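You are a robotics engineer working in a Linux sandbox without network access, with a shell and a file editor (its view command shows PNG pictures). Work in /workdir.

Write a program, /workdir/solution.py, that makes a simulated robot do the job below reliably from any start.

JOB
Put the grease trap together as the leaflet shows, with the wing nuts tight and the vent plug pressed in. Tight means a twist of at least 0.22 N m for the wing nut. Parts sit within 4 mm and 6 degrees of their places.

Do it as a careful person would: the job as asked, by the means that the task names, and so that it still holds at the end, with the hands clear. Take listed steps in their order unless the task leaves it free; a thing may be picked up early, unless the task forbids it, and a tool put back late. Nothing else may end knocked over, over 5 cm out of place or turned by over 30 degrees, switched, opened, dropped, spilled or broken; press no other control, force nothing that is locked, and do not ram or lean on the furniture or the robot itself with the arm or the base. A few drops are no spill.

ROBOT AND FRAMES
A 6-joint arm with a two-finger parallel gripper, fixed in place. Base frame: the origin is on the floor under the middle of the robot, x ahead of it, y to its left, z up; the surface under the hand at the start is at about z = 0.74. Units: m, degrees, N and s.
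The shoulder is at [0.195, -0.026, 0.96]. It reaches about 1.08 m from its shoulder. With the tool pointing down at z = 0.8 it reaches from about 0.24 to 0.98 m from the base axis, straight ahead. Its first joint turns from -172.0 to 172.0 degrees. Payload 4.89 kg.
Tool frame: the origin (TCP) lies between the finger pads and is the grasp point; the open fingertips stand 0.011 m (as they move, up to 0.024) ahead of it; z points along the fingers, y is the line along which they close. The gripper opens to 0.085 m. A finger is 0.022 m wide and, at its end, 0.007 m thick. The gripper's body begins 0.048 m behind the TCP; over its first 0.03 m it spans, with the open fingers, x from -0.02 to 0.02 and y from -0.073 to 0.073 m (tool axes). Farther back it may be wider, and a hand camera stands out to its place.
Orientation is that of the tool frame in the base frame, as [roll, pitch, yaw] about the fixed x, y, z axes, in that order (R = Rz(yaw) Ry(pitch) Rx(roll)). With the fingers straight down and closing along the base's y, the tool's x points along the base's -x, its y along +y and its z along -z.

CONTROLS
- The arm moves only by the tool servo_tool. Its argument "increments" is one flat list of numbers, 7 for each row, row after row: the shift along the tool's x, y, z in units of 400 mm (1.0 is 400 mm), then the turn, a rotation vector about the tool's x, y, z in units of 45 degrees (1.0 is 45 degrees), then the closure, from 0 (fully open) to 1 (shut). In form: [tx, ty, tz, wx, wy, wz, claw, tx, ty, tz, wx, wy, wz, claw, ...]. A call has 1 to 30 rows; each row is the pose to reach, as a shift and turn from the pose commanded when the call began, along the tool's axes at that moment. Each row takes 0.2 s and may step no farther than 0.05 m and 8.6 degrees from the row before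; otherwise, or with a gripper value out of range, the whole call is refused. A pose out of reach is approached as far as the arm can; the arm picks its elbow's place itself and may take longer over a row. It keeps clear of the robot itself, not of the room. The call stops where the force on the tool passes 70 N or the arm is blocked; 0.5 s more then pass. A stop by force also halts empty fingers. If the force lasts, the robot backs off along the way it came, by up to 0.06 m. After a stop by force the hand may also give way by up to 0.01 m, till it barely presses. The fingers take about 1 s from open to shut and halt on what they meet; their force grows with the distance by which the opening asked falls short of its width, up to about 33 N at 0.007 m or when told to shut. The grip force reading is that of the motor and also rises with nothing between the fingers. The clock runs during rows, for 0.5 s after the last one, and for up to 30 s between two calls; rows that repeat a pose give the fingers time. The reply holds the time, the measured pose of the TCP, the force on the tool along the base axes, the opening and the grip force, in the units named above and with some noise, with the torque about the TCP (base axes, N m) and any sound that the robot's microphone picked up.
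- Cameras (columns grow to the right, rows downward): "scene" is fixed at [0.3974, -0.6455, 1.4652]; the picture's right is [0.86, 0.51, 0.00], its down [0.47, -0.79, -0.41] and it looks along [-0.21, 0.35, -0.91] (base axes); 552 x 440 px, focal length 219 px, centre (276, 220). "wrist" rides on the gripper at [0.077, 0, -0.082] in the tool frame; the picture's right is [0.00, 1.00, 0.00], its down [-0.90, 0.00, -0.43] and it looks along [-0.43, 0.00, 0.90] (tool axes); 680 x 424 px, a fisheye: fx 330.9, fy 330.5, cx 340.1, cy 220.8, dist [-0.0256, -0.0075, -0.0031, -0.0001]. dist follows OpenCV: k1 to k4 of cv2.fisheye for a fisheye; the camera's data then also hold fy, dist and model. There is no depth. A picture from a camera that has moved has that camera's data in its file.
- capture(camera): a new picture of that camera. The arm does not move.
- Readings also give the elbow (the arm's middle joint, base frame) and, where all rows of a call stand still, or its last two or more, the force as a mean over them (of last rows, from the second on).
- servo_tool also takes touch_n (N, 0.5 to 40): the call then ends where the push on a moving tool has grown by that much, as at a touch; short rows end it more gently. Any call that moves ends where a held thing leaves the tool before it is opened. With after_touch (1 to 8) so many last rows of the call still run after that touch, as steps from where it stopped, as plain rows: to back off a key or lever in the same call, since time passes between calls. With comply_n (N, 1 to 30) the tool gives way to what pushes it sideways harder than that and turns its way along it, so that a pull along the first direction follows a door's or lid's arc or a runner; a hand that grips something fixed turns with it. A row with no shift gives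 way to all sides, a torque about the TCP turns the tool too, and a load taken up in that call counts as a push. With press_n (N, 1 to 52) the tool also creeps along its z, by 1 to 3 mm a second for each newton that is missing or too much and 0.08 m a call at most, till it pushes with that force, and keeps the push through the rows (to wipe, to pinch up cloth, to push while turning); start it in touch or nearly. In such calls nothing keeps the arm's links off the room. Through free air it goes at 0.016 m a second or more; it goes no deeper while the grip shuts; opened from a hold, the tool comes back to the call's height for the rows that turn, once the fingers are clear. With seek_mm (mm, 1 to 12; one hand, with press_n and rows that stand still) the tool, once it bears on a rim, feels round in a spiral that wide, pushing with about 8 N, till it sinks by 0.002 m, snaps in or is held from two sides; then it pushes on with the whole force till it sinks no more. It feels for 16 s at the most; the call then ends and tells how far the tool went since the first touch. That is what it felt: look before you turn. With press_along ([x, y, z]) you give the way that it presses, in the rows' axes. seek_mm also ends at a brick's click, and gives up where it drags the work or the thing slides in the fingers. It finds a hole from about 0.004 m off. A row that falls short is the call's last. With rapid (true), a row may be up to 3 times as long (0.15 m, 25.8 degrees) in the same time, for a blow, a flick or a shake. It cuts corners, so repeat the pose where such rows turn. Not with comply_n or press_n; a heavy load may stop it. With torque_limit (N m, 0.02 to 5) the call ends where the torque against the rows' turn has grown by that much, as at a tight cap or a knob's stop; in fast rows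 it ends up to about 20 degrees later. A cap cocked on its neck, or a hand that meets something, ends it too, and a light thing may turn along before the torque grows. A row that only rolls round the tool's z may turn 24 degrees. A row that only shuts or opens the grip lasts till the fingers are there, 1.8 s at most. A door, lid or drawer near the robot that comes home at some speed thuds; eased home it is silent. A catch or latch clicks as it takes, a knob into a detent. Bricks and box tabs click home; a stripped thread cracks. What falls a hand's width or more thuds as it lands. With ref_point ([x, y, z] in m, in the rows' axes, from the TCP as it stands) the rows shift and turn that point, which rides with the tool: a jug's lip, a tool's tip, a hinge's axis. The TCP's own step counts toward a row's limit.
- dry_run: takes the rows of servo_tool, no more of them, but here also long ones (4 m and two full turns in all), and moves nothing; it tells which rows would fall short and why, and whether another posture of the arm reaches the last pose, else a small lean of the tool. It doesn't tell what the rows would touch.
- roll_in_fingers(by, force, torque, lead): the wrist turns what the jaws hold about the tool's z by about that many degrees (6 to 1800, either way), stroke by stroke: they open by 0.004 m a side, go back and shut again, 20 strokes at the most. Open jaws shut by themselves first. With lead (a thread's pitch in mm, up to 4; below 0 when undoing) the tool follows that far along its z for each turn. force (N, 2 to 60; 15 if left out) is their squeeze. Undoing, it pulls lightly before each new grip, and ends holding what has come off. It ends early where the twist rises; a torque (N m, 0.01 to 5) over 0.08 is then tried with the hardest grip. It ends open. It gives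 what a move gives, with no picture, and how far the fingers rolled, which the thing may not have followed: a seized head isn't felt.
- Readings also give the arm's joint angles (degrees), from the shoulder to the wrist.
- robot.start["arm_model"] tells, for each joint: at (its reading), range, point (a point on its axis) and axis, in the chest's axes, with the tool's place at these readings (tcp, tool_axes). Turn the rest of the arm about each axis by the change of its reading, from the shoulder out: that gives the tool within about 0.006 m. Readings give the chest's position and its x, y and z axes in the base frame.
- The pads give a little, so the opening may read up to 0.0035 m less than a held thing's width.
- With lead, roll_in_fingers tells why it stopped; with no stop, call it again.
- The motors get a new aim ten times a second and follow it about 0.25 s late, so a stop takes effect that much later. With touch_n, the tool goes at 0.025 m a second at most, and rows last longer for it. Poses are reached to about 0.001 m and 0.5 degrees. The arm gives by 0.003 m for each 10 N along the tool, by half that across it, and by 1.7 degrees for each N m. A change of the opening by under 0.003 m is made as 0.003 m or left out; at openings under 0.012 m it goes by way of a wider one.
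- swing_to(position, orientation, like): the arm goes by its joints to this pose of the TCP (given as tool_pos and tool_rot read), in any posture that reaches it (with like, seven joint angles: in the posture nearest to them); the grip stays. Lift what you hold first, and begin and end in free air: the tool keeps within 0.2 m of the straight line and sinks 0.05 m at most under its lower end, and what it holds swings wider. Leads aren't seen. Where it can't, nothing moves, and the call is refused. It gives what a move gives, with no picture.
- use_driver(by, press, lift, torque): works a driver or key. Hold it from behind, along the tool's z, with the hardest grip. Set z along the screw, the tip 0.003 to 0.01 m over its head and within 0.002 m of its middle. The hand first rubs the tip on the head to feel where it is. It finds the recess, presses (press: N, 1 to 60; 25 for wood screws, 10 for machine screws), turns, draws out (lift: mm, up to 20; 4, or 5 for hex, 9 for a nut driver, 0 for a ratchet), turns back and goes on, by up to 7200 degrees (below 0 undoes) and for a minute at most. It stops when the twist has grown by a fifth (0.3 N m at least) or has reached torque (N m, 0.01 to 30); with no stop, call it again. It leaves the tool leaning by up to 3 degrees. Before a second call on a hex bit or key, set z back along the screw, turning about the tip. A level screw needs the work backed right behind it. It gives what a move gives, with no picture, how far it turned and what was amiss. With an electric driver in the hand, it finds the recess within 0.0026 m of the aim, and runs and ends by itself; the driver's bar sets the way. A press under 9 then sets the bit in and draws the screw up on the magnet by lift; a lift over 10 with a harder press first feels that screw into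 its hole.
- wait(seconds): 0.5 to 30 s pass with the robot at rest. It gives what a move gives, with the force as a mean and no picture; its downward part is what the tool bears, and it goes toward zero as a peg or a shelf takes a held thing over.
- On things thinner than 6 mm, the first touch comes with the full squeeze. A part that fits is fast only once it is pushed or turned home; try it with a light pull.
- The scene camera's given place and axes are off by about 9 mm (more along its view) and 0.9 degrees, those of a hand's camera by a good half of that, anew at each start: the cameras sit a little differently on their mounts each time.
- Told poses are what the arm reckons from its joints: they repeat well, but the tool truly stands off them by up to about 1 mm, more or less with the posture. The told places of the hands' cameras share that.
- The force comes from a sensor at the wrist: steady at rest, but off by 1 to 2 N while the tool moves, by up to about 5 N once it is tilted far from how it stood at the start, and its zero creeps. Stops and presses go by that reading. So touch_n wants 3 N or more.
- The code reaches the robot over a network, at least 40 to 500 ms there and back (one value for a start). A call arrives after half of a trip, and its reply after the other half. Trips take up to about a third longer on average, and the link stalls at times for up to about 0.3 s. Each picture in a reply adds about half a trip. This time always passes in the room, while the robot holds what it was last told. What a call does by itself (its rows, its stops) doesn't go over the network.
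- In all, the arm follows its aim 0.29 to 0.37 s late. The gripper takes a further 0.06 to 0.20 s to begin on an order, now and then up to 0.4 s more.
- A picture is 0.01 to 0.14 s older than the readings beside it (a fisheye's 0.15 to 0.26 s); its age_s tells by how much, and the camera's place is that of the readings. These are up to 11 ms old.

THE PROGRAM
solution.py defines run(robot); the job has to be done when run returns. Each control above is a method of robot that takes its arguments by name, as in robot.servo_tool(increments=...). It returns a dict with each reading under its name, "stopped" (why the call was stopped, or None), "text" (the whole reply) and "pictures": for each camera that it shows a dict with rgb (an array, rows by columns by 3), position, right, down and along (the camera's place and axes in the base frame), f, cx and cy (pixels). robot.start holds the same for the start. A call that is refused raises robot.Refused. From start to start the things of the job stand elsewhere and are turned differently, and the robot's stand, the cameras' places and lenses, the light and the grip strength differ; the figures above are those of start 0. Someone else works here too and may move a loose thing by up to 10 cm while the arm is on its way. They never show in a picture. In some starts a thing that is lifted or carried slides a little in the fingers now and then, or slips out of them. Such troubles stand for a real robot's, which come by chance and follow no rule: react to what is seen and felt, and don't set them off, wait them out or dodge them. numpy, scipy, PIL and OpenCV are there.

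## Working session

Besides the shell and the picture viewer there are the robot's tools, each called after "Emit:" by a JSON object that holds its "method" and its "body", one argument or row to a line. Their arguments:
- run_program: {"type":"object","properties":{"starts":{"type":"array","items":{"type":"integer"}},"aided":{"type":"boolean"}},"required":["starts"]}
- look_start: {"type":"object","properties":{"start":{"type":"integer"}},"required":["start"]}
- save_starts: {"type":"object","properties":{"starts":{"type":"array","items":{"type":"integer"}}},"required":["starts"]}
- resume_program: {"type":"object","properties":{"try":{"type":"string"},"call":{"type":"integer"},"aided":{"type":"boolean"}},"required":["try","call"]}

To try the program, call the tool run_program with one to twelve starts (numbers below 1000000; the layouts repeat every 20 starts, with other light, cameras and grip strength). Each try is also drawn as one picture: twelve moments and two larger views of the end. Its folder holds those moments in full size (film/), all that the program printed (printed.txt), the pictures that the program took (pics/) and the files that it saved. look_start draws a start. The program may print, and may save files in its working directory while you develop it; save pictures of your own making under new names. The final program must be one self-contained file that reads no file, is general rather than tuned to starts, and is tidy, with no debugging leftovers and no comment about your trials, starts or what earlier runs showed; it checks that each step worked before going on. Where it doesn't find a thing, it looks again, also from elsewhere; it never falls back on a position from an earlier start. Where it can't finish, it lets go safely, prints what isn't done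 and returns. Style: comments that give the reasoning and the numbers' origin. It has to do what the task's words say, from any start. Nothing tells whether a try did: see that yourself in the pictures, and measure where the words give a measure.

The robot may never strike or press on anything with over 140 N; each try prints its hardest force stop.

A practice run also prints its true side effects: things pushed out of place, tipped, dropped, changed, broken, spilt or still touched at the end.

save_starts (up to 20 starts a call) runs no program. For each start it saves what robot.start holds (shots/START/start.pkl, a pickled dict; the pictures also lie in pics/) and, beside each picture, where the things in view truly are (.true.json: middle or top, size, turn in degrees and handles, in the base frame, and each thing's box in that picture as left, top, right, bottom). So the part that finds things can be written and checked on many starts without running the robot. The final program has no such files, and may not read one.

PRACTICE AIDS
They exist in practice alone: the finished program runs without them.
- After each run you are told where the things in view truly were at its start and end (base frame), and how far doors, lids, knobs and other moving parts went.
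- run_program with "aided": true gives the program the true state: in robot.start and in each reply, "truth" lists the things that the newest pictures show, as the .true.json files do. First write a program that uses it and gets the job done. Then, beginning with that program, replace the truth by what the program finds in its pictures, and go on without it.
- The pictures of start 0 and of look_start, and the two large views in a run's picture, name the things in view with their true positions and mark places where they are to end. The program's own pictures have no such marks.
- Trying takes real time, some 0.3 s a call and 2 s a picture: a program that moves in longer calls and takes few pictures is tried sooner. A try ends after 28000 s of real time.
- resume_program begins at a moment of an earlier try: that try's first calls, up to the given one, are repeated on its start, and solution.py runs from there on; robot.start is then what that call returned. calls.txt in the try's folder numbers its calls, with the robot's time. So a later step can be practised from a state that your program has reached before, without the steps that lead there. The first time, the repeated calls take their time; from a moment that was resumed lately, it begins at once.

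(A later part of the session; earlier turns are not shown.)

```bash
cd /workdir/dev; cat p1_geom.py p2_view.py
```

```text
import copy
from itertools import combinations, product

import cv2
import numpy as np
from scipy.fft import fft2, ifft2, next_fast_len
from scipy.ndimage import map_coordinates
from scipy.optimize import least_squares
from scipy.spatial.transform import Rotation

MM = 0.001
UP = np.array([0.0, 0.0, 1.0])


# ----------------------------------------------------------------------------------------------
# Poses and shapes
# ----------------------------------------------------------------------------------------------

def turn(x=0.0, y=0.0, z=0.0):
    """Rotation matrix from degrees about the fixed x, y and z axes, in that order."""
    return Rotation.from_euler("xyz", [x, y, z], degrees=True).as_matrix()


def spin(vector):
    """Rotation matrix from a rotation vector in radians."""
    return cv2.Rodrigues(np.asarray(vector, float))[0]


def spin_of(matrix):
    return Rotation.from_matrix(matrix).as_rotvec()


def wrap(angle, period=360.0):
    return (angle + period / 2) % period - period / 2


def unit(vector):
    return vector / (np.linalg.norm(vector, axis=-1, keepdims=True) + 1e-12)


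class Pose:
    """A place and an orientation. a * b chains two poses; pose(points) maps points out of it."""

    def __init__(self, p=(0, 0, 0), R=None):
        self.p = np.array(p, float)
        self.R = np.eye(3) if R is None else np.array(R, float)

    def __call__(self, points):
        return np.asarray(points, float) @ self.R.T + self.p

    def __mul__(self, other):
        return Pose(self(other.p), self.R @ other.R)

    def inverse(self):
        return Pose(-self.p @ self.R, self.R.T)

    def shifted(self, by):
        return Pose(self.p + by, self.R)

    def raised(self, by):
        return self.shifted(UP * by)

    def turned(self, degrees):
        """Turned about its own z."""
        return Pose(self.p, self.R @ turn(z=degrees))

    def at_height(self, z):
        return Pose([self.p[0], self.p[1], z], self.R)

    @property
    def yaw(self):
        return np.degrees(np.arctan2(self.R[1, 0], self.R[0, 0]))

    @property
    def tilt(self):
        return np.degrees(np.arccos(min(1.0, abs(self.R[2, 2]))))


def upright(p, yaw=0.0):
    return Pose(p, turn(z=yaw))


def box(x, y, z):
    """Corners of a box, from (low, high) in mm along each axis."""
    return np.array([(a, b, c) for a in x for b in y for c in z], float) * MM


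def drum(radius, z, sides=24):
    """Corners of an upright cylinder, from its radius and (low, high) in mm."""
    a = np.arange(sides) * 2 * np.pi / sides
    return np.array([(radius * np.cos(t), radius * np.sin(t), h) for h in z for t in a]) * MM


class Edges:
    """Points along edges, with their directions. Outlines run counter-clockwise seen from above;
    sign is +1 where the outside is the brighter side, -1 where it is darker, 0 where it may be either."""

    def __init__(self, points, along, sign):
        self.points, self.along = np.reshape(points, (-1, 3)), np.reshape(along, (-1, 3))
        self.sign = np.broadcast_to(sign, len(self.points)).astype(float)

    def __add__(self, other):
        return Edges(np.vstack([self.points, other.points]), np.vstack([self.along, other.along]),
                     np.r_[self.sign, other.sign])

    def where(self, keep):
        return Edges(self.points[keep], self.along[keep], self.sign[keep])


NO_EDGES = Edges([], [], 0)


def line(a, b, sign, step):
    count = max(1, int(round(np.linalg.norm(b - a) / step)))
    share = (np.arange(count) + 0.5) / count
    return Edges(a + share[:, None] * (b - a), np.tile(unit(b - a), (count, 1)), sign)


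def rectangle(half_x, half_y, z, sign, step=4):
    corners = np.array([(half_x, -half_y, z), (half_x, half_y, z), (-half_x, half_y, z), (-half_x, -half_y, z)]) * MM
    return sum((line(corners[i - 1], corners[i], sign, step * MM) for i in range(4)), NO_EDGES)


def circle(x, y, z, radius, sign, count=32):
    a = np.arange(count) * 2 * np.pi / count
    points = np.c_[x + radius * np.cos(a), y + radius * np.sin(a), np.full(count, z)] * MM
    return Edges(points, np.c_[-np.sin(a), np.cos(a), 0 * a], sign)


def blocked(eye, points, boxes, margin):
    """Whether the sight line from eye to each point passes through one of the axis-parallel boxes."""
    ray = points - eye
    ray = np.where(np.abs(ray) < 1e-9, 1e-9, ray)
    hit = np.zeros(len(points), bool)
    for corners in boxes:
        a, b = (corners.min(0) - margin - eye) / ray, (corners.max(0) + margin - eye) / ray
        enter, leave = np.minimum(a, b).max(1), np.maximum(a, b).min(1)
        hit |= (enter < leave) & (enter < 1) & (leave > 0)
    return hit


# ----------------------------------------------------------------------------------------------
# The hand and the arm's reach
# ----------------------------------------------------------------------------------------------

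FULL_OPENING = 0.085
HAND_CAMERA = np.array([0.077, 0.0, -0.082])       # place and axis in the tool frame, from the data sheet
CAMERA_AXIS = np.array([-0.43, 0.0, 0.903])
FINGERS_DOWN = np.diag([-1.0, 1.0, -1.0])


def hand_rotation(yaw, pitch=0.0, roll=0.0):
    """Fingers down, with the hand camera looking toward yaw; at a pitch of -25 it looks straight down."""
    return turn(roll, 0, yaw) @ turn(y=-pitch) @ FINGERS_DOWN


def hand_yaw(R):
    return np.degrees(np.arctan2(-R[0, 1], R[1, 1]))


def finger_reach(opening):
    """How far the fingertips stand ahead of the TCP. They swing on 57 mm links, which gives
    the data sheet's 11 mm when open and 24 mm when shut."""
    return np.sqrt(0.0572 ** 2 - (opening / 2 - 0.0049) ** 2) - 0.0328


def finger_boxes(opening):
    """Pads, finger backs and knuckles as boxes in the tool frame."""
    y, tip = opening / 2 / MM, finger_reach(opening) / MM
    one = [box((-11, 11), (y, y + 7.5), (tip - 38, tip)),
           box((-8, 8), (y + 7, y + 13), (tip - 38, tip - 16)),
           box((-19, 19), (y - 1, y + 18), (tip - 62, tip - 37)),
           box((-14, 14), (y + 10, y + 33), (tip - 62, tip - 30)),
           box((-20, 20), (min(y - 1, 12), max(y + 33, 65)), (-100, -36 - 0.1 * y))]
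    return one + [corners * [1, -1, 1] for corners in one]


def hand_points(opening):
    """Points along the hand's outer edges, 6 mm apart: fingers, round body, the block on its back, camera."""
    points = [drum(39, np.arange(-150, -60, 10))]
    for corners in finger_boxes(opening) + [box((-60, -30), (-22, 22), (-120, -70)), box((30, 104), (-25, 25), (-125, -66))]:
        points.append(corners)
        points += [line(a, b, 0, 6 * MM).points for a, b in combinations(corners, 2) if (a != b).sum() == 1]
    return np.vstack(points)


def gap(points, pose, corners):
    """The least distance from the points to the block under a thing's top (negative inside it)."""
    local = pose.inverse()(points)
    out = np.maximum(local - corners.max(0), (corners.min(0) - local) * [1, 1, 0] - UP)
    return (np.linalg.norm(np.maximum(out, 0), axis=1) + np.minimum(out.max(1), 0)).min()


# The arm, from its model: the first joint's axis at shoulder height, the wrist's offsets and,
# a little short of the 0.817 m of the straight arm, the farthest that the wrist is asked to go.
SHOULDER = np.array([0.06, 0.0, 0.96])
WRIST_BACK, WRIST_SIDE, WRIST_OUT = 0.242, 0.134, 0.100
STRETCH = 0.803
WRIST_RANGE = 168      # the last joint stops at 175 degrees


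def posture(hand):
    """For a pose of the tool: how far the arm is stretched, its heading, and the last joint's angle."""
    x, y, z = hand.R.T
    wrist = hand.p - WRIST_BACK * z - SHOULDER
    heading = np.arctan2(wrist[1], wrist[0]) - np.arcsin(min(1.0, WRIST_SIDE / np.hypot(*wrist[:2])))
    left = np.array([-np.sin(heading), np.cos(heading), 0])
    out = unit(np.cross(z, left))
    stretch = np.linalg.norm(wrist - WRIST_OUT * out - WRIST_SIDE * left)
    return stretch, np.degrees(heading), np.degrees(np.arctan2(out @ y, -out @ x))


def wrist_angle(hand):
    return posture(hand)[2]


def within_reach(hand):
    """The pose, drawn in toward the robot as far as need be."""
    for _ in range(3):
        stretch, heading, _ = posture(hand)
        hand = hand.shifted(turn(z=heading) @ [min(0.0, STRETCH - stretch), 0, 0])
    return hand


def viewpoint(target, distance, yaw, pitch):
    """A pose from which the hand camera looks at the target, with the yaw eased off the wrist's stop."""
    for _ in range(2):
        R = hand_rotation(yaw, pitch)
        hand = Pose(target - R @ (HAND_CAMERA + distance * CAMERA_AXIS), R)
        angle = wrist_angle(hand)
        yaw += angle - np.clip(angle, 5 - WRIST_RANGE, WRIST_RANGE - 5)
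    return hand


# ----------------------------------------------------------------------------------------------
# Pictures
# ----------------------------------------------------------------------------------------------

# Middle hue and half width of each paint, in degrees, after white balance.
HUES = {"red": (0, 11), "orange": (21, 11), "yellow": (44, 12), "brass": (43, 16), "green": (138, 35),
        "blue": (219, 20)}


class View:
    """One picture with its camera. mount is the hand camera's correction (shift and rotation vector
    in its own axes); all of that camera's views share the one array."""

    def __init__(self, picture, mount=None, tool=None, opening=FULL_OPENING):
        self.picture, self.tool, self.screens = picture, tool, finger_boxes(opening)
        self.mount = np.zeros(6) if mount is None else mount
        u, _, vt = np.linalg.svd(np.stack([picture["right"], picture["down"], picture["along"]], 1))
        self.told = Pose(picture["position"], u @ vt)
        self.fisheye = picture.get("model") == "fisheye"
        self.focal = np.array([picture["f"], picture.get("fy", picture["f"])])
        self.centre = np.array([picture["cx"], picture["cy"]]) - 0.5
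        self.size = np.array(picture["rgb"].shape[1::-1])
        self.channels = {}

    @property
    def camera(self):
        return self.told * Pose(self.mount[:3], spin(self.mount[3:]))

    def bend(self, angle):
        k, a2 = self.picture["dist"], angle * angle
        return angle * (1 + a2 * (k[0] + a2 * (k[1] + a2 * (k[2] + a2 * k[3]))))

    def project(self, points):
        q = self.camera.inverse()(points)
        if self.fisheye:
            r = np.hypot(q[..., 0], q[..., 1]) + 1e-12
            scale = self.bend(np.minimum(np.arctan2(r, q[..., 2]), 1.5)) / r
        else:
            scale = 1 / np.maximum(q[..., 2], 1e-3)
        return q[..., :2] * scale[..., None] * self.focal + self.centre

    def rays(self, pixels):
        q = (np.reshape(pixels, (-1, 2)) - self.centre) / self.focal
        if not self.fisheye:
            return unit(np.c_[q, np.ones(len(q))]) @ self.camera.R.T
        r = np.linalg.norm(q, axis=1)
        angle = r.copy()
        for _ in range(6):
            angle += r - self.bend(angle)
        return np.c_[unit(q) * np.sin(angle)[:, None], np.cos(angle)] @ self.camera.R.T

    def on_level(self, pixels, z):
        """Where the pixels' sight lines meet the level z."""
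        eye, rays = self.camera.p, self.rays(pixels)
        return eye + rays * ((z - eye[2]) / np.minimum(rays[:, 2], -1e-3))[:, None]

    def shows(self, points, margin=1.5 * MM):
        """Whether points lie in the picture (the fisheye's is a disc) and aren't behind the fingers."""
        pixels = self.project(points)
        inside = ((pixels > 3) & (pixels < self.size - 4)).all(1)
        if self.fisheye:
            inside &= np.linalg.norm(pixels - self.centre, axis=1) < 0.47 * self.size[0]
        if self.tool is not None:
            back = self.tool.inverse()
            inside &= ~blocked(back(self.camera.p), back(points), self.screens, margin)
        return inside

    def behind(self, screens):
        """This view, less what lies behind these boxes in the tool frame, in place of the fingers."""
        view = copy.copy(self)
        view.screens = screens
        return view

    def balanced(self):
        """The picture without its colour cast. Most of the room is grey, so the median tint is the cast."""
        if "rgb" not in self.channels:
            rgb = cv2.GaussianBlur(self.picture["rgb"].astype(np.float32), (0, 0), 0.7)
            mid = rgb[(rgb.min(2) > 35) & (rgb.max(2) < 235)]
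            tint = np.median(mid / mid.mean(1, keepdims=True), 0) if len(mid) > 100 else np.ones(3)
            self.channels["rgb"] = (rgb / tint).astype(np.float32)
        return self.channels["rgb"]

    def channel(self, name):
        """The brightness for "grey"; for a paint's name, how strongly each pixel is coloured with it.
        That strength mixes linearly in the blur, so its steepest step lies on the true contour."""
        if name not in self.channels:
            if name == "grey":
                image = cv2.GaussianBlur(self.picture["rgb"].astype(np.float32).mean(2), (0, 0), 0.6)
            else:
                hue, saturation, value = cv2.split(cv2.cvtColor(self.balanced(), cv2.COLOR_RGB2HSV))
                middle, width = HUES[name]
                near = np.clip((1.5 * width - np.abs(wrap(hue - middle))) / (0.5 * width), 0, 1)
                image = near * saturation * value
            self.channels[name] = image.astype(np.float32)
        return self.channels[name]


def silhouette(eye, pose, solids, step):
    """The outer contour of a union of convex solids as it is seen from eye, in the thing's own frame."""
    eye = pose.inverse()(eye)
    ahead = unit(np.vstack(solids).mean(0) - eye)
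    right = unit(np.cross(ahead, np.eye(3)[np.argmin(np.abs(ahead))]))
    frame = np.stack([right, np.cross(right, ahead)], 1)

    def flat(points):
        return ((points - eye) @ frame / np.maximum((points - eye) @ ahead, 1e-3)[:, None] * 1000).astype(np.float32)

    orders = [cv2.convexHull(flat(s), returnPoints=False)[:, 0] for s in solids]
    hulls = [flat(s)[order] for s, order in zip(solids, orders)]
    contour = NO_EDGES
    for i, (solid, order) in enumerate(zip(solids, orders)):
        edges = sum((line(solid[a], solid[b], -1, step) for a, b in zip(np.roll(order, 1), order)), NO_EDGES)
        for j, hull in enumerate(hulls):
            if j != i:
                edges = edges.where([cv2.pointPolygonTest(hull, (float(u), float(v)), True) < -2
                                     for u, v in flat(edges.points)])
        contour += edges
    return contour


class Trace:
    """A model's edges in one view, each matched with the steepest step within reach pixels across it."""

    def __init__(self, view, pose, edges, channel, reach):
        self.view = view
        edges = edges.where(view.shows(pose(edges.points)))
        self.edges = edges
        points = pose(edges.points)
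        at = view.project(points)
        along = unit(view.project(points + 1e-4 * edges.along @ pose.R.T) - at)
        self.across = np.c_[-along[:, 1], along[:, 0]]
        offsets = np.arange(-reach - 1, reach + 1.01, 0.5)
        grid = (at[:, None, None] + offsets[None, :, None, None] * self.across[:, None, None]
                + np.array([-1, 0, 1])[None, None, :, None] * along[:, None, None])
        profile = map_coordinates(view.channel(channel), [grid[..., 1], grid[..., 0]], order=1, mode="nearest").mean(2)
        slope, offsets = profile[:, 2:] - profile[:, :-2], offsets[1:-1]
        slope = np.where(edges.sign[:, None] == 0, np.abs(slope), slope * edges.sign[:, None])
        peak = np.zeros_like(slope)
        peak[:, 1:-1] = (slope[:, 1:-1] >= slope[:, :-2]) & (slope[:, 1:-1] > slope[:, 2:])
        # The root and the fall-off let a fair step near the model win over a glaring one farther off.
        merit = peak * np.sqrt(np.maximum(slope, 0)) * (1 - 0.5 * (offsets / (reach + 1)) ** 2)
        k, i = np.clip(merit.argmax(1), 1, len(offsets) - 2), np.arange(len(at))
        before, top, after = slope[i, k - 1], slope[i, k], slope[i, k + 1]
        shift = np.clip(0.25 * (before - after) / np.minimum(before - 2 * top + after, -1e-6), -0.5, 0.5)
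        self.found = at + (offsets[k] + shift)[:, None] * self.across
        self.weight = np.clip((top - 2.0) / 4.0, 0, 1) * peak[i, k]      # steps under 2 grey levels are grain

    def misses(self, pose):
        return ((self.view.project(pose(self.edges.points)) - self.found) * self.across).sum(1)


class Fit:
    """A fitted pose. support is the share of the visible edge points that lie on an edge of the picture."""

    def __init__(self, pose, traces, agree):
        self.pose, self.traces = pose, traces
        self.count = sum(len(a) for a in agree)
        self.support = sum(a.sum() for a in agree) / max(self.count, 1)


def fit_edges(views, thing, pose, leeway, reaches, calibrate=False):
    """Moves a thing's model till its edges lie on those in the pictures (robust Gauss-Newton).
    leeway: how far it may be off along and about its own x, y, z (mm, degrees). reaches: the search
    width in pixels of each round. With calibrate, the hand camera's mount is fitted as well."""
    mount = views[0].mount
    start = mount.copy()
    # The seventh unknown is the blur's bias: it moves every edge toward its dark side by part of a pixel.
    scale = np.r_[np.array(leeway[:3]) * MM, np.radians(leeway[3:]), 0.3]
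    if calibrate:
        scale = np.r_[scale, [8 * MM] * 3, [np.radians(0.9)] * 3]      # the data sheet's mount errors
    free = np.flatnonzero(scale)
    x = np.zeros(len(scale))

    def placed(x):
        if calibrate:
            mount[:] = x[7:] * scale[7:] + start
        return pose * Pose(x[:3] * scale[:3], spin(x[3:6] * scale[3:6]))

    def misses(x):
        now = placed(x)
        return np.concatenate([t.misses(now) + t.edges.sign * x[6] * -scale[6] for t in traces])

    for reach in reaches:
        now = placed(x)
        traces = [Trace(view, now, edges, channel, reach) for view in views
                  for edges, channel in thing.outlines(view, now)]
        weight = np.concatenate([t.weight for t in traces])
        for _ in range(4):
            miss = misses(x)
            slopes = np.stack([(misses(x + 1e-3 * np.eye(len(x))[k]) - miss) / 1e-3 for k in free], 1)
            # Neighbouring points share their errors, so each counts as if it were good to 1 pixel only.
            w = weight / (1 + (miss / max(0.5, reach / 4)) ** 2)
            x[free] -= np.linalg.solve(slopes.T * w @ slopes + np.eye(len(free)), slopes.T * w @ miss + x[free])
    agree = (np.abs(misses(x)) < 1.0) & (weight > 0.2)
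    return Fit(placed(x), traces, np.split(agree, np.cumsum([len(t.weight) for t in traces])[:-1]))
```

```bash
cd /workdir/dev; cat p2b_search.py p3_things.py
```

```text
def edge_field(views, grid, z, channel, power):
    """The direction in which a channel rises, as complex numbers on a level grid, averaged over the
    views. Only what truly lies at that level falls on the same cell in all of them. With power 2
    the angle is doubled, which makes a step up and a step down count alike."""
    points = np.dstack([grid, np.full(grid.shape[:2], z)])
    total, count = 0, 0
    for view in views:
        pixels = view.project(points).astype(np.float32)
        image = cv2.GaussianBlur(cv2.remap(view.channel(channel), pixels, None, cv2.INTER_LINEAR), (0, 0), 0.8)
        slope = (cv2.Sobel(image, -1, 1, 0) + 1j * cv2.Sobel(image, -1, 0, 1)) / 8
        seen = view.shows(points[::3, ::3].reshape(-1, 3), 5 * MM).reshape(points[::3, ::3].shape[:2])
        seen = cv2.resize(seen.astype(np.float32), slope.shape, interpolation=cv2.INTER_LINEAR) > 0.99
        total, count = total + seen * (slope / (np.abs(slope) + 2.5)) ** power, count + seen
    return (total / np.maximum(count, min(2, len(views)))).astype(np.complex64)


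def candidates(views, thing, middle, span, most):
    """The upright poses, within span of middle and at its level, whose cues match the views best."""
    size = np.abs(thing.corners[:, :2]).max()
    cell = np.clip(size / 12, 1.5 * MM, 3 * MM)
    n = next_fast_len(int(2 * (span + size) / cell))
    steps = (np.arange(n) - n // 2) * cell
    grid = np.dstack(np.meshgrid(steps, steps)) + middle[:2]
    groups = []
    for edges, channel in thing.cues:
        for z, power in {(p[2], 1 if s else 2) for p, s in zip(edges.points, edges.sign)}:
            part = edges.where((edges.points[:, 2] == z) & ((edges.sign == 0) == (power == 2)))
            outward = (part.along[:, 1] - 1j * part.along[:, 0]) * np.where(part.sign, part.sign, 1)
            field = fft2(edge_field(views, grid, middle[2] + z, channel, power))
            groups.append((field, (part.points[:, 0] + 1j * part.points[:, 1]) / cell, outward, power))
    best, best_yaw = np.full((n, n), -np.inf), np.zeros((n, n))
    for yaw in np.arange(0, max(thing.period, 1), np.degrees(1.5 * cell / size)):
        turned, spectrum = np.exp(1j * np.radians(yaw)), 0
        for field, places, outward, power in groups:
            kernel = np.zeros((n, n), np.complex64)
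            at = np.round(places * turned)
            np.add.at(kernel, (at.imag.astype(int), at.real.astype(int)), (outward * turned) ** power)
            spectrum = spectrum + field * np.conj(fft2(kernel))
        score = ifft2(spectrum).real / sum(len(group[1]) for group in groups)
        best_yaw[score > best] = yaw
        best = np.maximum(best, score)
    best[np.linalg.norm(grid - middle[:2], axis=2) > span] = 0
    found = []
    while len(found) < most and best.max() > 0.15:
        peak = np.unravel_index(best.argmax(), best.shape)
        found.append(upright([*grid[peak], middle[2]], best_yaw[peak]))
        best[np.linalg.norm(grid - grid[peak], axis=2) < max(0.5 * size, 15 * MM)] = 0
    return found


# ----------------------------------------------------------------------------------------------
# The kit. Sizes are in mm, measured on the parts; each frame has z up and its origin on the top face.
# ----------------------------------------------------------------------------------------------

TABLE = 0.740
TRAY = TABLE + 4 * MM


class Thing:
    """solids: its convex pieces. marks: edges of its top side that show in brightness. paint: its
    colour, if its contour shows by that. period: the turn after which it looks the same (0: round).
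    cues: the level outlines to search for, each with its channel."""

    def __init__(self, name, solids, marks=NO_EDGES, paint=None, period=360, cues=None):
        self.name, self.solids, self.marks, self.paint, self.period = name, solids, marks, paint, period
        self.cues = cues or [(marks, "grey")]
        self.corners = np.vstack(solids)
        self.height = -self.corners[:, 2].min()
        self.top = self.corners[:, 2].max()
        self.size = np.abs(self.corners[:, :2]).max()

    def outlines(self, view, pose):
        found = [(self.marks, "grey")] if len(self.marks.points) else []
        if self.paint:
            found.append((silhouette(view.camera.p, pose, self.solids, min(3 * MM, self.size / 10)), self.paint))
        return found


class Part(Thing):
    """A thing that is put in. The fingers close along its y."""

    def handled(self, width, opening, grip_z, rim, slack=16, push=8, stand=None, leeway=(6, 6, 3, 0, 0, 6), doubt=0.6):
        """width: what the fingers close on; opening: theirs around it; grip_z: the fingertips' level.
        rim: the level, in the tank's frame, at which its foot meets the narrowest place. slack: how
        far from its seat it may seem to be when it is let go. push: the newtons that seat it. stand: its origin's
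        height over a tray. leeway: how far off a guess of its pose may be (mm along, degrees about
        its axes). doubt: a fit with less support than this is not the part."""
        self.width, self.opening, self.grip_z, self.rim, self.slack = np.array([width, opening, grip_z, rim, slack]) * MM
        self.level = TRAY + (self.height if stand is None else stand * MM)
        self.leeway = (*leeway[:5], leeway[5] if self.period else 0)
        self.push, self.doubt = push, doubt
        self.inside = Pose()
        self.long = max(self.height, self.size) > 40 * MM
        return self

    def grasp(self, pitch=0):
        """The tool's pose in the part's frame. A leaning hand turns about a point 7 mm up the pads."""
        R = hand_rotation(0, pitch)
        return Pose(UP * (self.grip_z + 7 * MM) - R[:, 2] * (finger_reach(self.width) - 7 * MM), R)


class Fallen(Thing):
    """A part that has tipped over about its x, on a tray or on the table. inside is its pose in this upright frame."""

    def __init__(self, part, tilt):
        self.inside = Pose(R=turn(x=tilt)) * Pose(UP * (part.height - part.top) / 2)
        solids = [self.inside(solid) for solid in part.solids]
        self.step = min(3 * MM, part.size / 10)
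        plan = silhouette(10 * UP, Pose(), solids, self.step)
        plan = Edges(plan.points * [1, 1, 0], unit(plan.along * [1, 1, 0]), -1 if part.paint else 0)
        super().__init__(part.name, solids, paint=part.paint, cues=[(plan, part.paint or "grey")])
        self.level, self.leeway, self.doubt = (TRAY + TABLE) / 2 + self.height, (6, 6, 3, 3, 0, 10), 0.6

    def outlines(self, view, pose):
        contour = silhouette(view.camera.p, pose, self.solids, self.step)
        return [(contour, self.paint) if self.paint else (Edges(contour.points, contour.along, 0), "grey")]


class Held:
    """A part as the hand camera sees it between the fingers. It can only slide in the pads' plane,
    so of its contour only what runs across that plane is telling."""

    def __init__(self, part):
        self.part = part

    def outlines(self, view, pose):
        part = self.part
        if part is LID:      # its ends lie outside the picture
            return part.outlines(view, pose)
        contour = silhouette(view.camera.p, pose, part.solids, min(MM, part.width / 8))
        ends = contour.where(np.abs(contour.along[:, 1]) > 0.6)
        return [(ends, part.paint) if part.paint else (Edges(ends.points, ends.along, 0), "grey"), (part.marks, "grey")]


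def baffle(colour):
    top_edge = line(np.array([-53.5, 0, 0]) * MM, np.array([53.5, 0, 0]) * MM, 0, 3 * MM)
    part = Part(colour + " baffle", [box((-53.5, 53.5), (-1.5, 1.5), (-95, 0))], NO_EDGES, colour, 180, [(top_edge, colour)])
    return part.handled(3, 20, -21, rim=0, leeway=(6, 6, 1, 2, 0, 6))


def tube(name, head, bore, head_height, shank, height, paint=None):
    rings = circle(0, 0, 0, head, -1) + circle(0, 0, 0, bore, 1)
    cues = [(rings, "grey")] + ([(circle(0, 0, 0, head, -1), paint)] if paint else [])
    return Part(name, [drum(head, (-head_height, 0)), drum(shank, (-height, -head_height))], rings, paint, 0, cues)


def wing(side):
    outline = [(5, -9), (15.5, -5), (18, 6), (14, 10), (6, 0)]
    return np.array([(side * x, y, z) for x, z in outline for y in (-1.8, 1.8)]) * MM


def at(x, y, z, yaw=0):
    return upright(np.array([x, y, z]) * MM, yaw)


# The tank's origin is in the middle of the gasket's top, 113 mm over the table; x points to the outlet.
TANK_TOP = TABLE + 113 * MM
STUD_TOP, LID_TOP = 19, 3.5
STUDS = [(138, 48), (-138, -48), (138, -48), (-138, 48)]      # crosswise, so that the lid is drawn down evenly
GASKET = rectangle(131, 64, 0, 1)
WALLS = [box((-152, 152), (56 * s, 72 * s), (-113, 0)) for s in (1, -1)]
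WALLS += [box((123 * s, 152 * s), (-72, 72), (-113, 0)) for s in (1, -1)]
WALLS += [box((x - 3, x + 3), (y - 3, y + 3), (0, STUD_TOP)) for x, y in STUDS]
TANK = Thing("tank", WALLS, GASKET, period=180, cues=[(GASKET + rectangle(148, 72, 0, 0, 8), "grey")])
# Only the cup's ring, which is off the middle, tells the empty tank's ends apart.
CUP_RING = Thing("cup ring", WALLS, circle(36, 0, -33.5, 29.5, 0, 48) + circle(36, 0, -33.5, 25.5, 0, 48))

BAFFLES = BLUE, YELLOW, GREEN = baffle("blue"), baffle("yellow"), baffle("green")
BASKET = Part("strainer basket", [box((-28, 28), (-28, 28), (-90, 0))],
              rectangle(28, 28, 0, -1) + rectangle(26, 26, 0, 1), None, 90,
              [(rectangle(29, 29, 0, -1) + rectangle(25, 25, 0, 1), "grey")]).handled(56, 70, -15, rim=-55, doubt=0.7)
CUP = tube("skimming cup", 27.5, 21.3, 20, 23.5, 65, "orange").handled(55, 70, -14, rim=-30)
INLET = tube("inlet pipe", 18, 10.6, 24, 13.5, 54).handled(35, 50, -17, rim=-30, doubt=0.7)
OUTLET = tube("outlet pipe", 18, 10.6, 24, 13.5, 84).handled(35, 50, -17, rim=-30, doubt=0.7)

# The lid's origin is in the middle of its plate; x points to the vent. It may lie aslant on its tray's rails.
VENT = Thing("vent", [drum(11.5, (0, 8))], circle(85, 0, 8, 7.1, 1, 24))
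PLATE = rectangle(148, 72, 0, 0, 6)
LID = Part("lid", [box((-148, 148), (-72, 72), (-3, 0)), box((-43, 43), (-8, 8), (20, 31))],
           sum((circle(x, y, 0, 4.1, 1, 10) for x, y in STUDS), PLATE), None, 180, [(PLATE + rectangle(43, 8, 29, 1), "grey")])
LID.handled(16, 35, 12, rim=STUD_TOP, slack=4, stand=9, leeway=(6, 6, 5, 4, 4, 4), doubt=0.55)

# A nut's origin is on top of its hub, with x along the wings, which rise 10 mm above it. Held by the
# hub, it stays in line with the tool, and once the hub slips the pads drive the wings.
NUT = Part("wing nut", [drum(6.5, (-11, 0), 16), wing(1), wing(-1)], circle(0, 0, 0, 3.3, 1, 14), "brass", 180,
           [(rectangle(18, 3, 0, -1, 2) + circle(0, 0, 0, 6.5, -1, 16), "brass")])
NUT.handled(13, 30, -7, rim=STUD_TOP, slack=3.5, stand=10, leeway=(5, 5, 3, 0, 0, 15), doubt=0.46)
PITCH, THREAD = 1 * MM, 7 * MM      # the thread's lead, and the nut's way on it down to the lid
WINGS = 46 * MM                     # the opening at which the fingers swing past the wings
PLUG = Part("vent plug", [drum(12, (-14, 0)), drum(6.5, (-24, -14))], NO_EDGES, "red", 0, [(circle(0, 0, 0, 12, -1), "red")])
PLUG.handled(24, 44, -9, rim=STUD_TOP, slack=3, push=28, stand=26)      # push fits take 24 N at most

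# The tilts at which a part that was dropped can come to rest, by its shape.
FALLEN = {part: [Fallen(part, tilt) for tilt in tilts] for part, tilts in
          {BASKET: [90], CUP: [87], INLET: [86], OUTLET: [86], NUT: [90, 117], PLUG: [90, 180]}.items()}

# The leaflet's steps 2 to 8, with each part's seat in the tank's frame. Within a step the nearer
# part on the tray comes first. A nut's seat is where it rests on the start of the thread.
STEPS = [(YELLOW, at(-3, 0, -8.5, 90)), (GREEN, at(75, 0, -8.5, 90)), (BLUE, at(-75, 0, -8.5, 90)),
         (BASKET, at(-39, 0, -13.5)), (CUP, at(36, 0, -13)), (OUTLET, at(102, 0, -9.5)), (INLET, at(-102, 0, -9.5)),
         (LID, at(0, 0, LID_TOP)), *[(NUT, at(x, y, 21)) for x, y in STUDS], (PLUG, at(85, 0, 26))]
```

```bash
cd /workdir/dev; cat p4_arm.py p5_find.py
```

```text
# ----------------------------------------------------------------------------------------------
# Moving
# ----------------------------------------------------------------------------------------------

TOUCH = 5      # newtons; the sensor is off by up to 2 while the tool moves


class Trouble(Exception):
    """A step didn't work."""


class Missing(Trouble):
    """A thing isn't to be seen anywhere."""


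class Astray(Trouble):
    """A part that was let go doesn't sit right. pose is where it is, if that is known."""

    def __init__(self, why, pose):
        super().__init__(why)
        self.pose = pose


def spread(mm, degrees):
    """The covariance of a pose's shift and turn."""
    return np.diag(np.r_[np.broadcast_to(mm, 3) * MM, np.radians([degrees] * 3)] ** 2)


class Arm:
    """Moves the tool to poses in the base frame and keeps the latest readings."""

    def __init__(self, robot):
        self.robot, self.mount = robot, np.zeros(6)
        self.note(robot.start)
        self.lens = self.pose.inverse() * View(robot.start["pictures"]["wrist"]).told
        # Rows count from the commanded pose. That isn't told, so it is estimated; doubt is its covariance.
        self.aim, self.doubt = self.pose, spread(0.5, 0.2)
        self.claw = float(np.clip(1 - self.opening / FULL_OPENING, 0, 1))

    def note(self, reply):
        self.reply = reply
        self.pose = Pose(reply["tool_pos"], turn(*reply["tool_rot"]))
        self.opening = reply["gripper_width"]
        self.force, self.twist = np.array(reply.get("mean force", reply["ft_force"])), reply["moment"][2]

    def send(self, poses, claws=None, **options):
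        """Runs through the poses, 30 rows a call. Returns why it stopped early, or None."""
        claws = claws or [self.claw] * len(poses)
        for first in range(0, len(poses), 30):
            start, rows = self.aim, []
            for pose, self.claw in zip(poses[first:first + 30], claws[first:]):
                step = start.inverse() * pose
                rows += [*step.p / 0.4, *np.degrees(spin_of(step.R)) / 45, self.claw]
            self.note(self.robot.servo_tool(increments=[float(v) for v in rows], **options))
            stopped = self.reply["stopped"]
            if "seek_mm" in options or (stopped and "row's line" not in self.reply["text"]):
                # The command is reset to where the tool was at the stop, which it may have left since.
                self.aim, self.doubt = self.pose, spread(3, 3)
            elif stopped or "press_n" in options:
                self.aim, self.doubt = pose.at_height(self.pose.p[2]), self.doubt + spread((0.5, 0.5, 3), 0)
            else:
                self.aim = pose
            lever = np.eye(6)      # an error in the turn becomes one in place as the tool travels
            lever[:3, 3:] = np.cross(np.eye(3), self.aim.p - start.p).T
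            self.doubt = lever @ self.doubt @ lever.T
            if stopped:
                return stopped
        if not options and len(poses) > 1 and poses[-1] is poses[-2]:
            self.learn()
        return None

    def learn(self):
        """A Kalman step: at rest the tool stands within about 0.6 mm and 0.3 degrees of the command."""
        gain = self.doubt @ np.linalg.inv(self.doubt + spread(0.6, 0.3))
        fix = gain @ np.r_[self.pose.p - self.aim.p, spin_of(self.pose.R @ self.aim.R.T)]
        self.aim = Pose(self.aim.p + fix[:3], spin(fix[3:]) @ self.aim.R)
        self.doubt = self.doubt - gain @ self.doubt

    def path(self, goals, step=0.04, start=None):
        """Rows along straight lines through the goals, with a half step at both ends of each leg."""
        start = start or self.aim
        poses = [start]
        for goal in goals:
            shift, rotation = goal.p - start.p, spin_of(goal.R @ start.R.T)
            count = int(np.ceil(max(np.linalg.norm(shift) / step, np.degrees(np.linalg.norm(rotation)) / 8) - 1e-6))
            shares = np.r_[(np.arange(count) + 0.5) / count, 1] if count > 1 else [1] * count
            for share in shares:
                pose = within_reach(Pose(start.p + share * shift, spin(share * rotation) @ start.R))
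                if np.linalg.norm(pose.p - poses[-1].p) > 0.049:
                    poses.append(Pose((pose.p + poses[-1].p) / 2, pose.R))
                poses.append(pose)
            start = goal
        return poses[1:] or poses

    def run(self, poses, claws=None):
        """Through free air, where any stop is a trouble."""
        stopped = self.send(poses, claws)
        if stopped:
            raise Trouble(f"the arm was stopped: {stopped}")

    def move(self, *goals, step=0.04):
        poses = self.path(goals, step)
        self.run(poses + poses[-1:] * 2)

    def travel(self, goal, height, opening=None):
        """Up to the height, across and down to the goal. The hand turns in the sense that doesn't take
        the last joint past its stop, and the fingers move to the opening only up there, in free air."""
        start = self.aim
        (_, heading, angle), (_, end_heading, end_angle) = posture(start), posture(goal)
        yaw, end_yaw = hand_yaw(start.R), hand_yaw(goal.R)
        sweep = angle - end_angle + wrap(end_heading - heading)
        sweep += wrap(end_yaw - yaw - sweep)
        lean, end_lean = turn(z=-yaw) @ start.R, turn(z=-end_yaw) @ goal.R
        a, b = start.at_height(max(start.p[2], height)), goal.at_height(max(goal.p[2], height))
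        legs = int(abs(sweep) // 120) + 1
        way = [Pose(a.p + s * (b.p - a.p), turn(z=yaw + s * sweep) @ spin(s * spin_of(end_lean @ lean.T)) @ lean)
               for s in np.arange(1, legs + 1) / legs]
        over = self.path([a, *way])
        down = self.path([goal], start=over[-1])
        claw = self.claw if opening is None else 1 - opening / FULL_OPENING
        self.run(over + over[-1:] + down + down[-1:] * 2, [self.claw] * len(over) + [claw] * (len(down) + 3))

    def lower(self, to, step=3 * MM):
        """Straight down to a height; says whether it ended early, at a touch. The stop comes 0.3 s
        late and the arm gives 0.3 mm a newton, so at 3 mm a row the force peaks near 20 N."""
        return self.send(self.path([self.aim.at_height(to)], step), touch_n=TOUCH) is not None

    def press(self, force, rows=8, **options):
        self.send([self.aim] * rows, press_n=force, press_along=[float(v) for v in -UP @ self.aim.R], **options)

    def grip(self, opening):
        self.send([self.aim] * 2, [1 - opening / FULL_OPENING] * 2)

    def settle(self, goal, point=(0, 0, 0)):
        """Goes to the goal and trims the command till a point that rides with the tool is where the
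        goal puts it. The joints stick a little, so misses under 0.6 mm can't be trimmed away."""
        self.move(goal)
        for _ in range(2):
            miss, twist = goal(point) - self.pose(point), spin_of(goal.R @ self.pose.R.T)
            askew = np.linalg.norm(twist) > np.radians(0.5)
            if np.linalg.norm(miss[:2]) < 0.6 * MM and not askew:
                break
            R = spin(0.6 * twist * askew) @ self.aim.R
            self.move(Pose(self.aim(point) + 0.7 * miss - R @ point, R))

    def look(self, camera="wrist"):
        return self.view(self.robot.capture(camera=camera), camera)

    def view(self, reply, camera):
        picture = reply["pictures"][camera]
        if camera != "wrist":
            return View(picture)
        self.pose = View(picture).told * self.lens.inverse()      # the tool may have crept since its last reading
        return View(picture, self.mount, self.pose, self.opening)


# ----------------------------------------------------------------------------------------------
# Finding things
# ----------------------------------------------------------------------------------------------

ROUGH, FINE = (8, 5, 3, 2), (4, 3, 2)      # search widths in pixels, round by round
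CLEAR = 0.93                               # at this height the empty hand passes over the finished trap
MOVED = 0.13                               # how far around its last place a thing is looked for first


def apart(a, b):
    return np.linalg.norm(a.p[:2] - b.p[:2])


def best_of(fits):
    return max(fits, key=lambda fit: fit.support, default=None)


def facing(views, pose, mark):
    """The pose or its half turn, whichever clearly shows the mark; None if neither does."""
    poses = pose, pose.turned(180)
    a, b = (fit_edges(views, mark, p, (1.5, 1.5, 1.5, 0, 0, 0), (3, 2)).support for p in poses)
    _say('facing', mark.name, round(a, 2), round(b, 2))  #DBG
    return poses[int(b > a)] if abs(a - b) > 0.17 else None


def matches(views, shapes, middle, span, most=4):
    """The poses within span of middle in which the views show a part in one of its shapes, best first."""
    fits = [(fit_edges(views, shape, pose, shape.leeway, FINE), shape) for shape in shapes
            for pose in candidates(views, shape, np.r_[middle[:2], shape.level], span, most)]
    _say('matches', shapes[0].name, [(_ps(f.pose * s.inside), round(f.support, 2), f.count) for f, s in fits if f.support > 0.4])  #DBG
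    found = []
    for fit, shape in sorted(fits, key=lambda pair: -pair[0].support):
        pose = fit.pose * shape.inside
        if fit.support > shape.doubt and fit.count > 20 and all(apart(pose, other) > 20 * MM for other in found):
            found.append(pose)
    return found


def baffle_in_hand(view, part, guess):
    """A held baffle shows edge-on, as a strip down the picture. The strip begins at the near bottom corner,
    which tells the swing. Unless a finger hides it, it ends at the far top corner, which tells the slide."""
    corners = np.array([(-53.5, 0, -95), (53.5, 0, 0), (-53.5, 0, 0)]) * MM
    columns, rows = view.project(view.tool(guess(corners))).astype(int).T
    band = view.channel(part.paint)[:, columns.min() - 30:columns.max() + 31]
    strip = band[:, 22:-22].max(1) - np.median(band, 1)
    middle = rows[2] + 40      # on the top edge, ahead of the fingers
    shown = strip > 0.22 * np.median(strip[middle - 20:middle + 20])
    first = middle - np.argmin(shown[middle::-1])
    last = np.flatnonzero(shown[:rows[1] + 12]).max(initial=0)
    slope, ends = np.gradient(strip), []
    for row, sign in (first, 1), (last, -1):
        near = np.arange(max(row - 4, 0), min(row + 5, len(strip)))
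        ends.append(np.average(near, weights=np.maximum(sign * slope[near], 1e-6) ** 2))
    seen = np.array([abs(first - rows[0]) < 45, rows[1] - last < 35])

    def moved(x):
        return guess * Pose([0, 0, -x[0] * MM], turn(y=x[1]))

    def misses(x):
        return np.r_[(view.project(view.tool(moved(x)(corners[:2])))[:, 1] - ends) * seen, 0.1 * x[0], 0.02 * x[1]]

    return moved(least_squares(misses, [0.0, 0.0]).x)


def gasket_in(view, middle, span):
    """The tank as a single view of an uncorrected camera shows it, which leaves its height in doubt."""
    return best_of(fit_edges([view], TANK, pose, (10, 10, 15, 0, 0, 3), ROUGH) for rise in (-18, -9, 0, 9, 18)
                   for pose in candidates([view], TANK, np.r_[middle[:2], TANK_TOP + rise * MM], span, 1))


class Bench:
    """Knows where the tank and the loose parts are, and looks for them."""

    def __init__(self, arm):
        self.arm = arm
        self.tank = None
        self.landmark = TANK, Pose()      # what the tank is followed by, and where that is in its frame
        self.fitted = []                  # (part, seat) of what is in the tank
        self.places = {}                  # part: where loose ones were last seen

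    def look_at(self, target, distance, yaw, pitch):
        self.arm.travel(viewpoint(target, distance, yaw, pitch), CLEAR, FULL_OPENING)
        return self.arm.look()

    def heading(self):
        return np.degrees(np.arctan2(*(self.tank.p - SHOULDER)[1::-1]))

    def from_above(self):
        return viewpoint(self.tank.p + turn(z=self.heading()) @ [0.06, 0, 0], 0.36, self.heading(), -15)

    def look_over(self, ahead, left, across):
        """A view of the bench at a place relative to the tank. The fingers hide the picture's far part,
        so the camera aims 80 mm beyond the middle of what it is to show."""
        yaw = self.heading() + across
        middle = self.tank.p + turn(z=self.heading()) @ [ahead, left, -0.07]
        return self.look_at(middle + turn(z=yaw) @ [0.08, 0, 0], 0.42, yaw, -5)

    def find_tank(self):
        """Looks in the latest pictures, then all round from higher up, and confirms each sighting from
        above. The hand only turns on the spot for that, since nothing is known yet about the walls."""
        arm = self.arm
        views = [arm.view(arm.robot.start, camera) for camera in ("scene", "wrist")]
        for angle in (0, 80, 160, -80, -160, None):
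            fit = best_of(fit for view in views for pose in candidates([view], TANK, np.array([0.4, 0, TANK_TOP]), 0.8, 2)
                          if (fit := fit_edges([view], TANK, pose, (10, 10, 15, 0, 0, 3), (3, 2, 2))).count > 140)
            _say('tank?', fit and (_ps(fit.pose), round(fit.support, 2), fit.count))  #DBG
            if fit and fit.support > 0.87:
                self.tank = fit.pose.at_height(TANK_TOP)
                arm.travel(self.from_above(), CLEAR, FULL_OPENING)
                view = arm.look()
                fit = gasket_in(view, self.tank.p, MOVED)
                _say('tank above', fit and (_ps(fit.pose), round(fit.support, 2), fit.count))  #DBG
                if fit and fit.support > 0.75:
                    self.tank = fit.pose.at_height(TANK_TOP)
                    return view
            if angle is not None:
                high = Pose([*arm.aim.p[:2], 1.15], hand_rotation(posture(arm.aim)[1] - angle, 10))
                arm.travel(high, 1.15, FULL_OPENING)
                views = [arm.look("scene"), arm.look()]
        raise Trouble("the tank wasn't found")

    def survey(self):
        """Takes an overview and corrects the hand camera's mount on the tank: views from opposite
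        sides, near and far, only agree on the gasket's place once the mount is right."""
        mount = self.arm.mount
        for _ in range(3):
            mount[:] = 0
            views = [self.find_tank(), self.look_over(0.03, 0.3, 0), self.look_over(0.03, 0.3, 90)]
            yaw = self.heading() + 90 + wrap(self.tank.yaw - self.heading(), 180)
            near = [self.look_at(self.tank.p, 0.2, yaw + half, -22) for half in (0, 180)]
            views += near + [self.look_over(0.03, -0.3, -90), self.look_over(0.03, -0.3, 0)]
            a, b = (gasket_in(view, self.tank.p, MOVED) for view in near)
            if not (a and b):
                continue
            # The mount's error shifts the two opposite views oppositely, so their mean is a good first guess.
            tank = a.pose.shifted((b.pose.p - a.pose.p) / 2).at_height(TANK_TOP)
            mount[:3] = (tank.p - a.pose.p) @ near[0].camera.R
            for seen in near, views:
                fit = fit_edges(seen, TANK, tank, (10, 10, 0.1, 0, 0, 3), (8, 6, 4, 3, 2), calibrate=True)
                tank = fit.pose.at_height(TANK_TOP)
            _say('tank', _ps(fit.pose), round(fit.support, 2), fit.count, list(mount.round(5)))  #DBG
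            self.tank = facing(near, tank, CUP_RING)
            if fit.support > 0.9 and self.tank:
                for part in dict(STEPS):
                    self.note_places(part, views)
                return
        raise Trouble("the tank couldn't be measured")

    def follow_tank(self, view, overview):
        """Brings the tank's pose up to date; says whether the view left no doubt. From near by, a tank
        that was pushed along its length still fits its long edges and one that wasn't may seem to fit
        elsewhere, so only an overview may tell a new place."""
        thing, offset = self.landmark
        expected = self.tank * offset
        fit = fit_edges([view], thing, expected, (2, 2, 0, 0, 0, 0.5), FINE)
        other = best_of(fit_edges([view], thing, pose, (6, 6, 0, 0, 0, 3), FINE)
                        for pose in candidates([view], thing, expected.p, MOVED, 2))
        _say('follow', overview, _ps(expected.inverse() * fit.pose), round(fit.support, 2), fit.count, other and (_ps(expected.inverse() * other.pose), round(other.support, 2), other.count))  #DBG
        if other and other.count > 50 and other.support > max(fit.support + 0.08, 0.7) and apart(other.pose, fit.pose) > 2 * MM:
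            if not overview:
                return False
            fit = other
        elif fit.count < 40 or fit.support < 0.5:
            return False
        elif overview and apart(fit.pose, expected) < 3 * MM:      # less than a view from so far can be off
            return True
        pose = upright(fit.pose.p, expected.yaw + wrap(fit.pose.yaw - expected.yaw, 180))
        self.tank = pose * offset.inverse()
        return True

    def over_tank(self, pose):
        return gap(pose.p[None], self.tank, TANK.corners + UP) < 0

    def note_places(self, part, views):
        poses = matches(views, part, self.tank.p, 0.62, 12 if part is NUT else 4)
        self.places[part] = [pose for pose in poses if not self.over_tank(pose)][:4 if part is NUT else 1]

    def place_of(self, part):
        """Where such a part was last seen. If nowhere, the bench is searched side by side, each from two directions."""
        for ahead, left in (0.03, 0.3), (0.03, -0.3), (-0.15, 0.12), (-0.15, -0.12), (0.1, 0):
            if not self.places[part]:
                self.note_places(part, [self.look_over(ahead, left, across) for across in (0, np.copysign(90, left))])
        if not self.places[part]:
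            raise Missing(f"no {part.name} was found")
        return self.places[part][0]

    def forget(self, part, pose):
        self.places[part] = [place for place in self.places[part] if apart(place, pose) > 20 * MM]

    def obstacles(self, but=None):
        """All that is known to stand on the bench, as (pose, corners), less what is at the place but."""
        things = [(TANK, self.tank)] + [(part, self.tank * seat) for part, seat in self.fitted]
        things += [(part, pose) for part, poses in self.places.items() for pose in poses
                   if but is None or apart(pose, but) > 12 * MM]
        return [(pose, solid) for thing, pose in things for solid in thing.solids]
```

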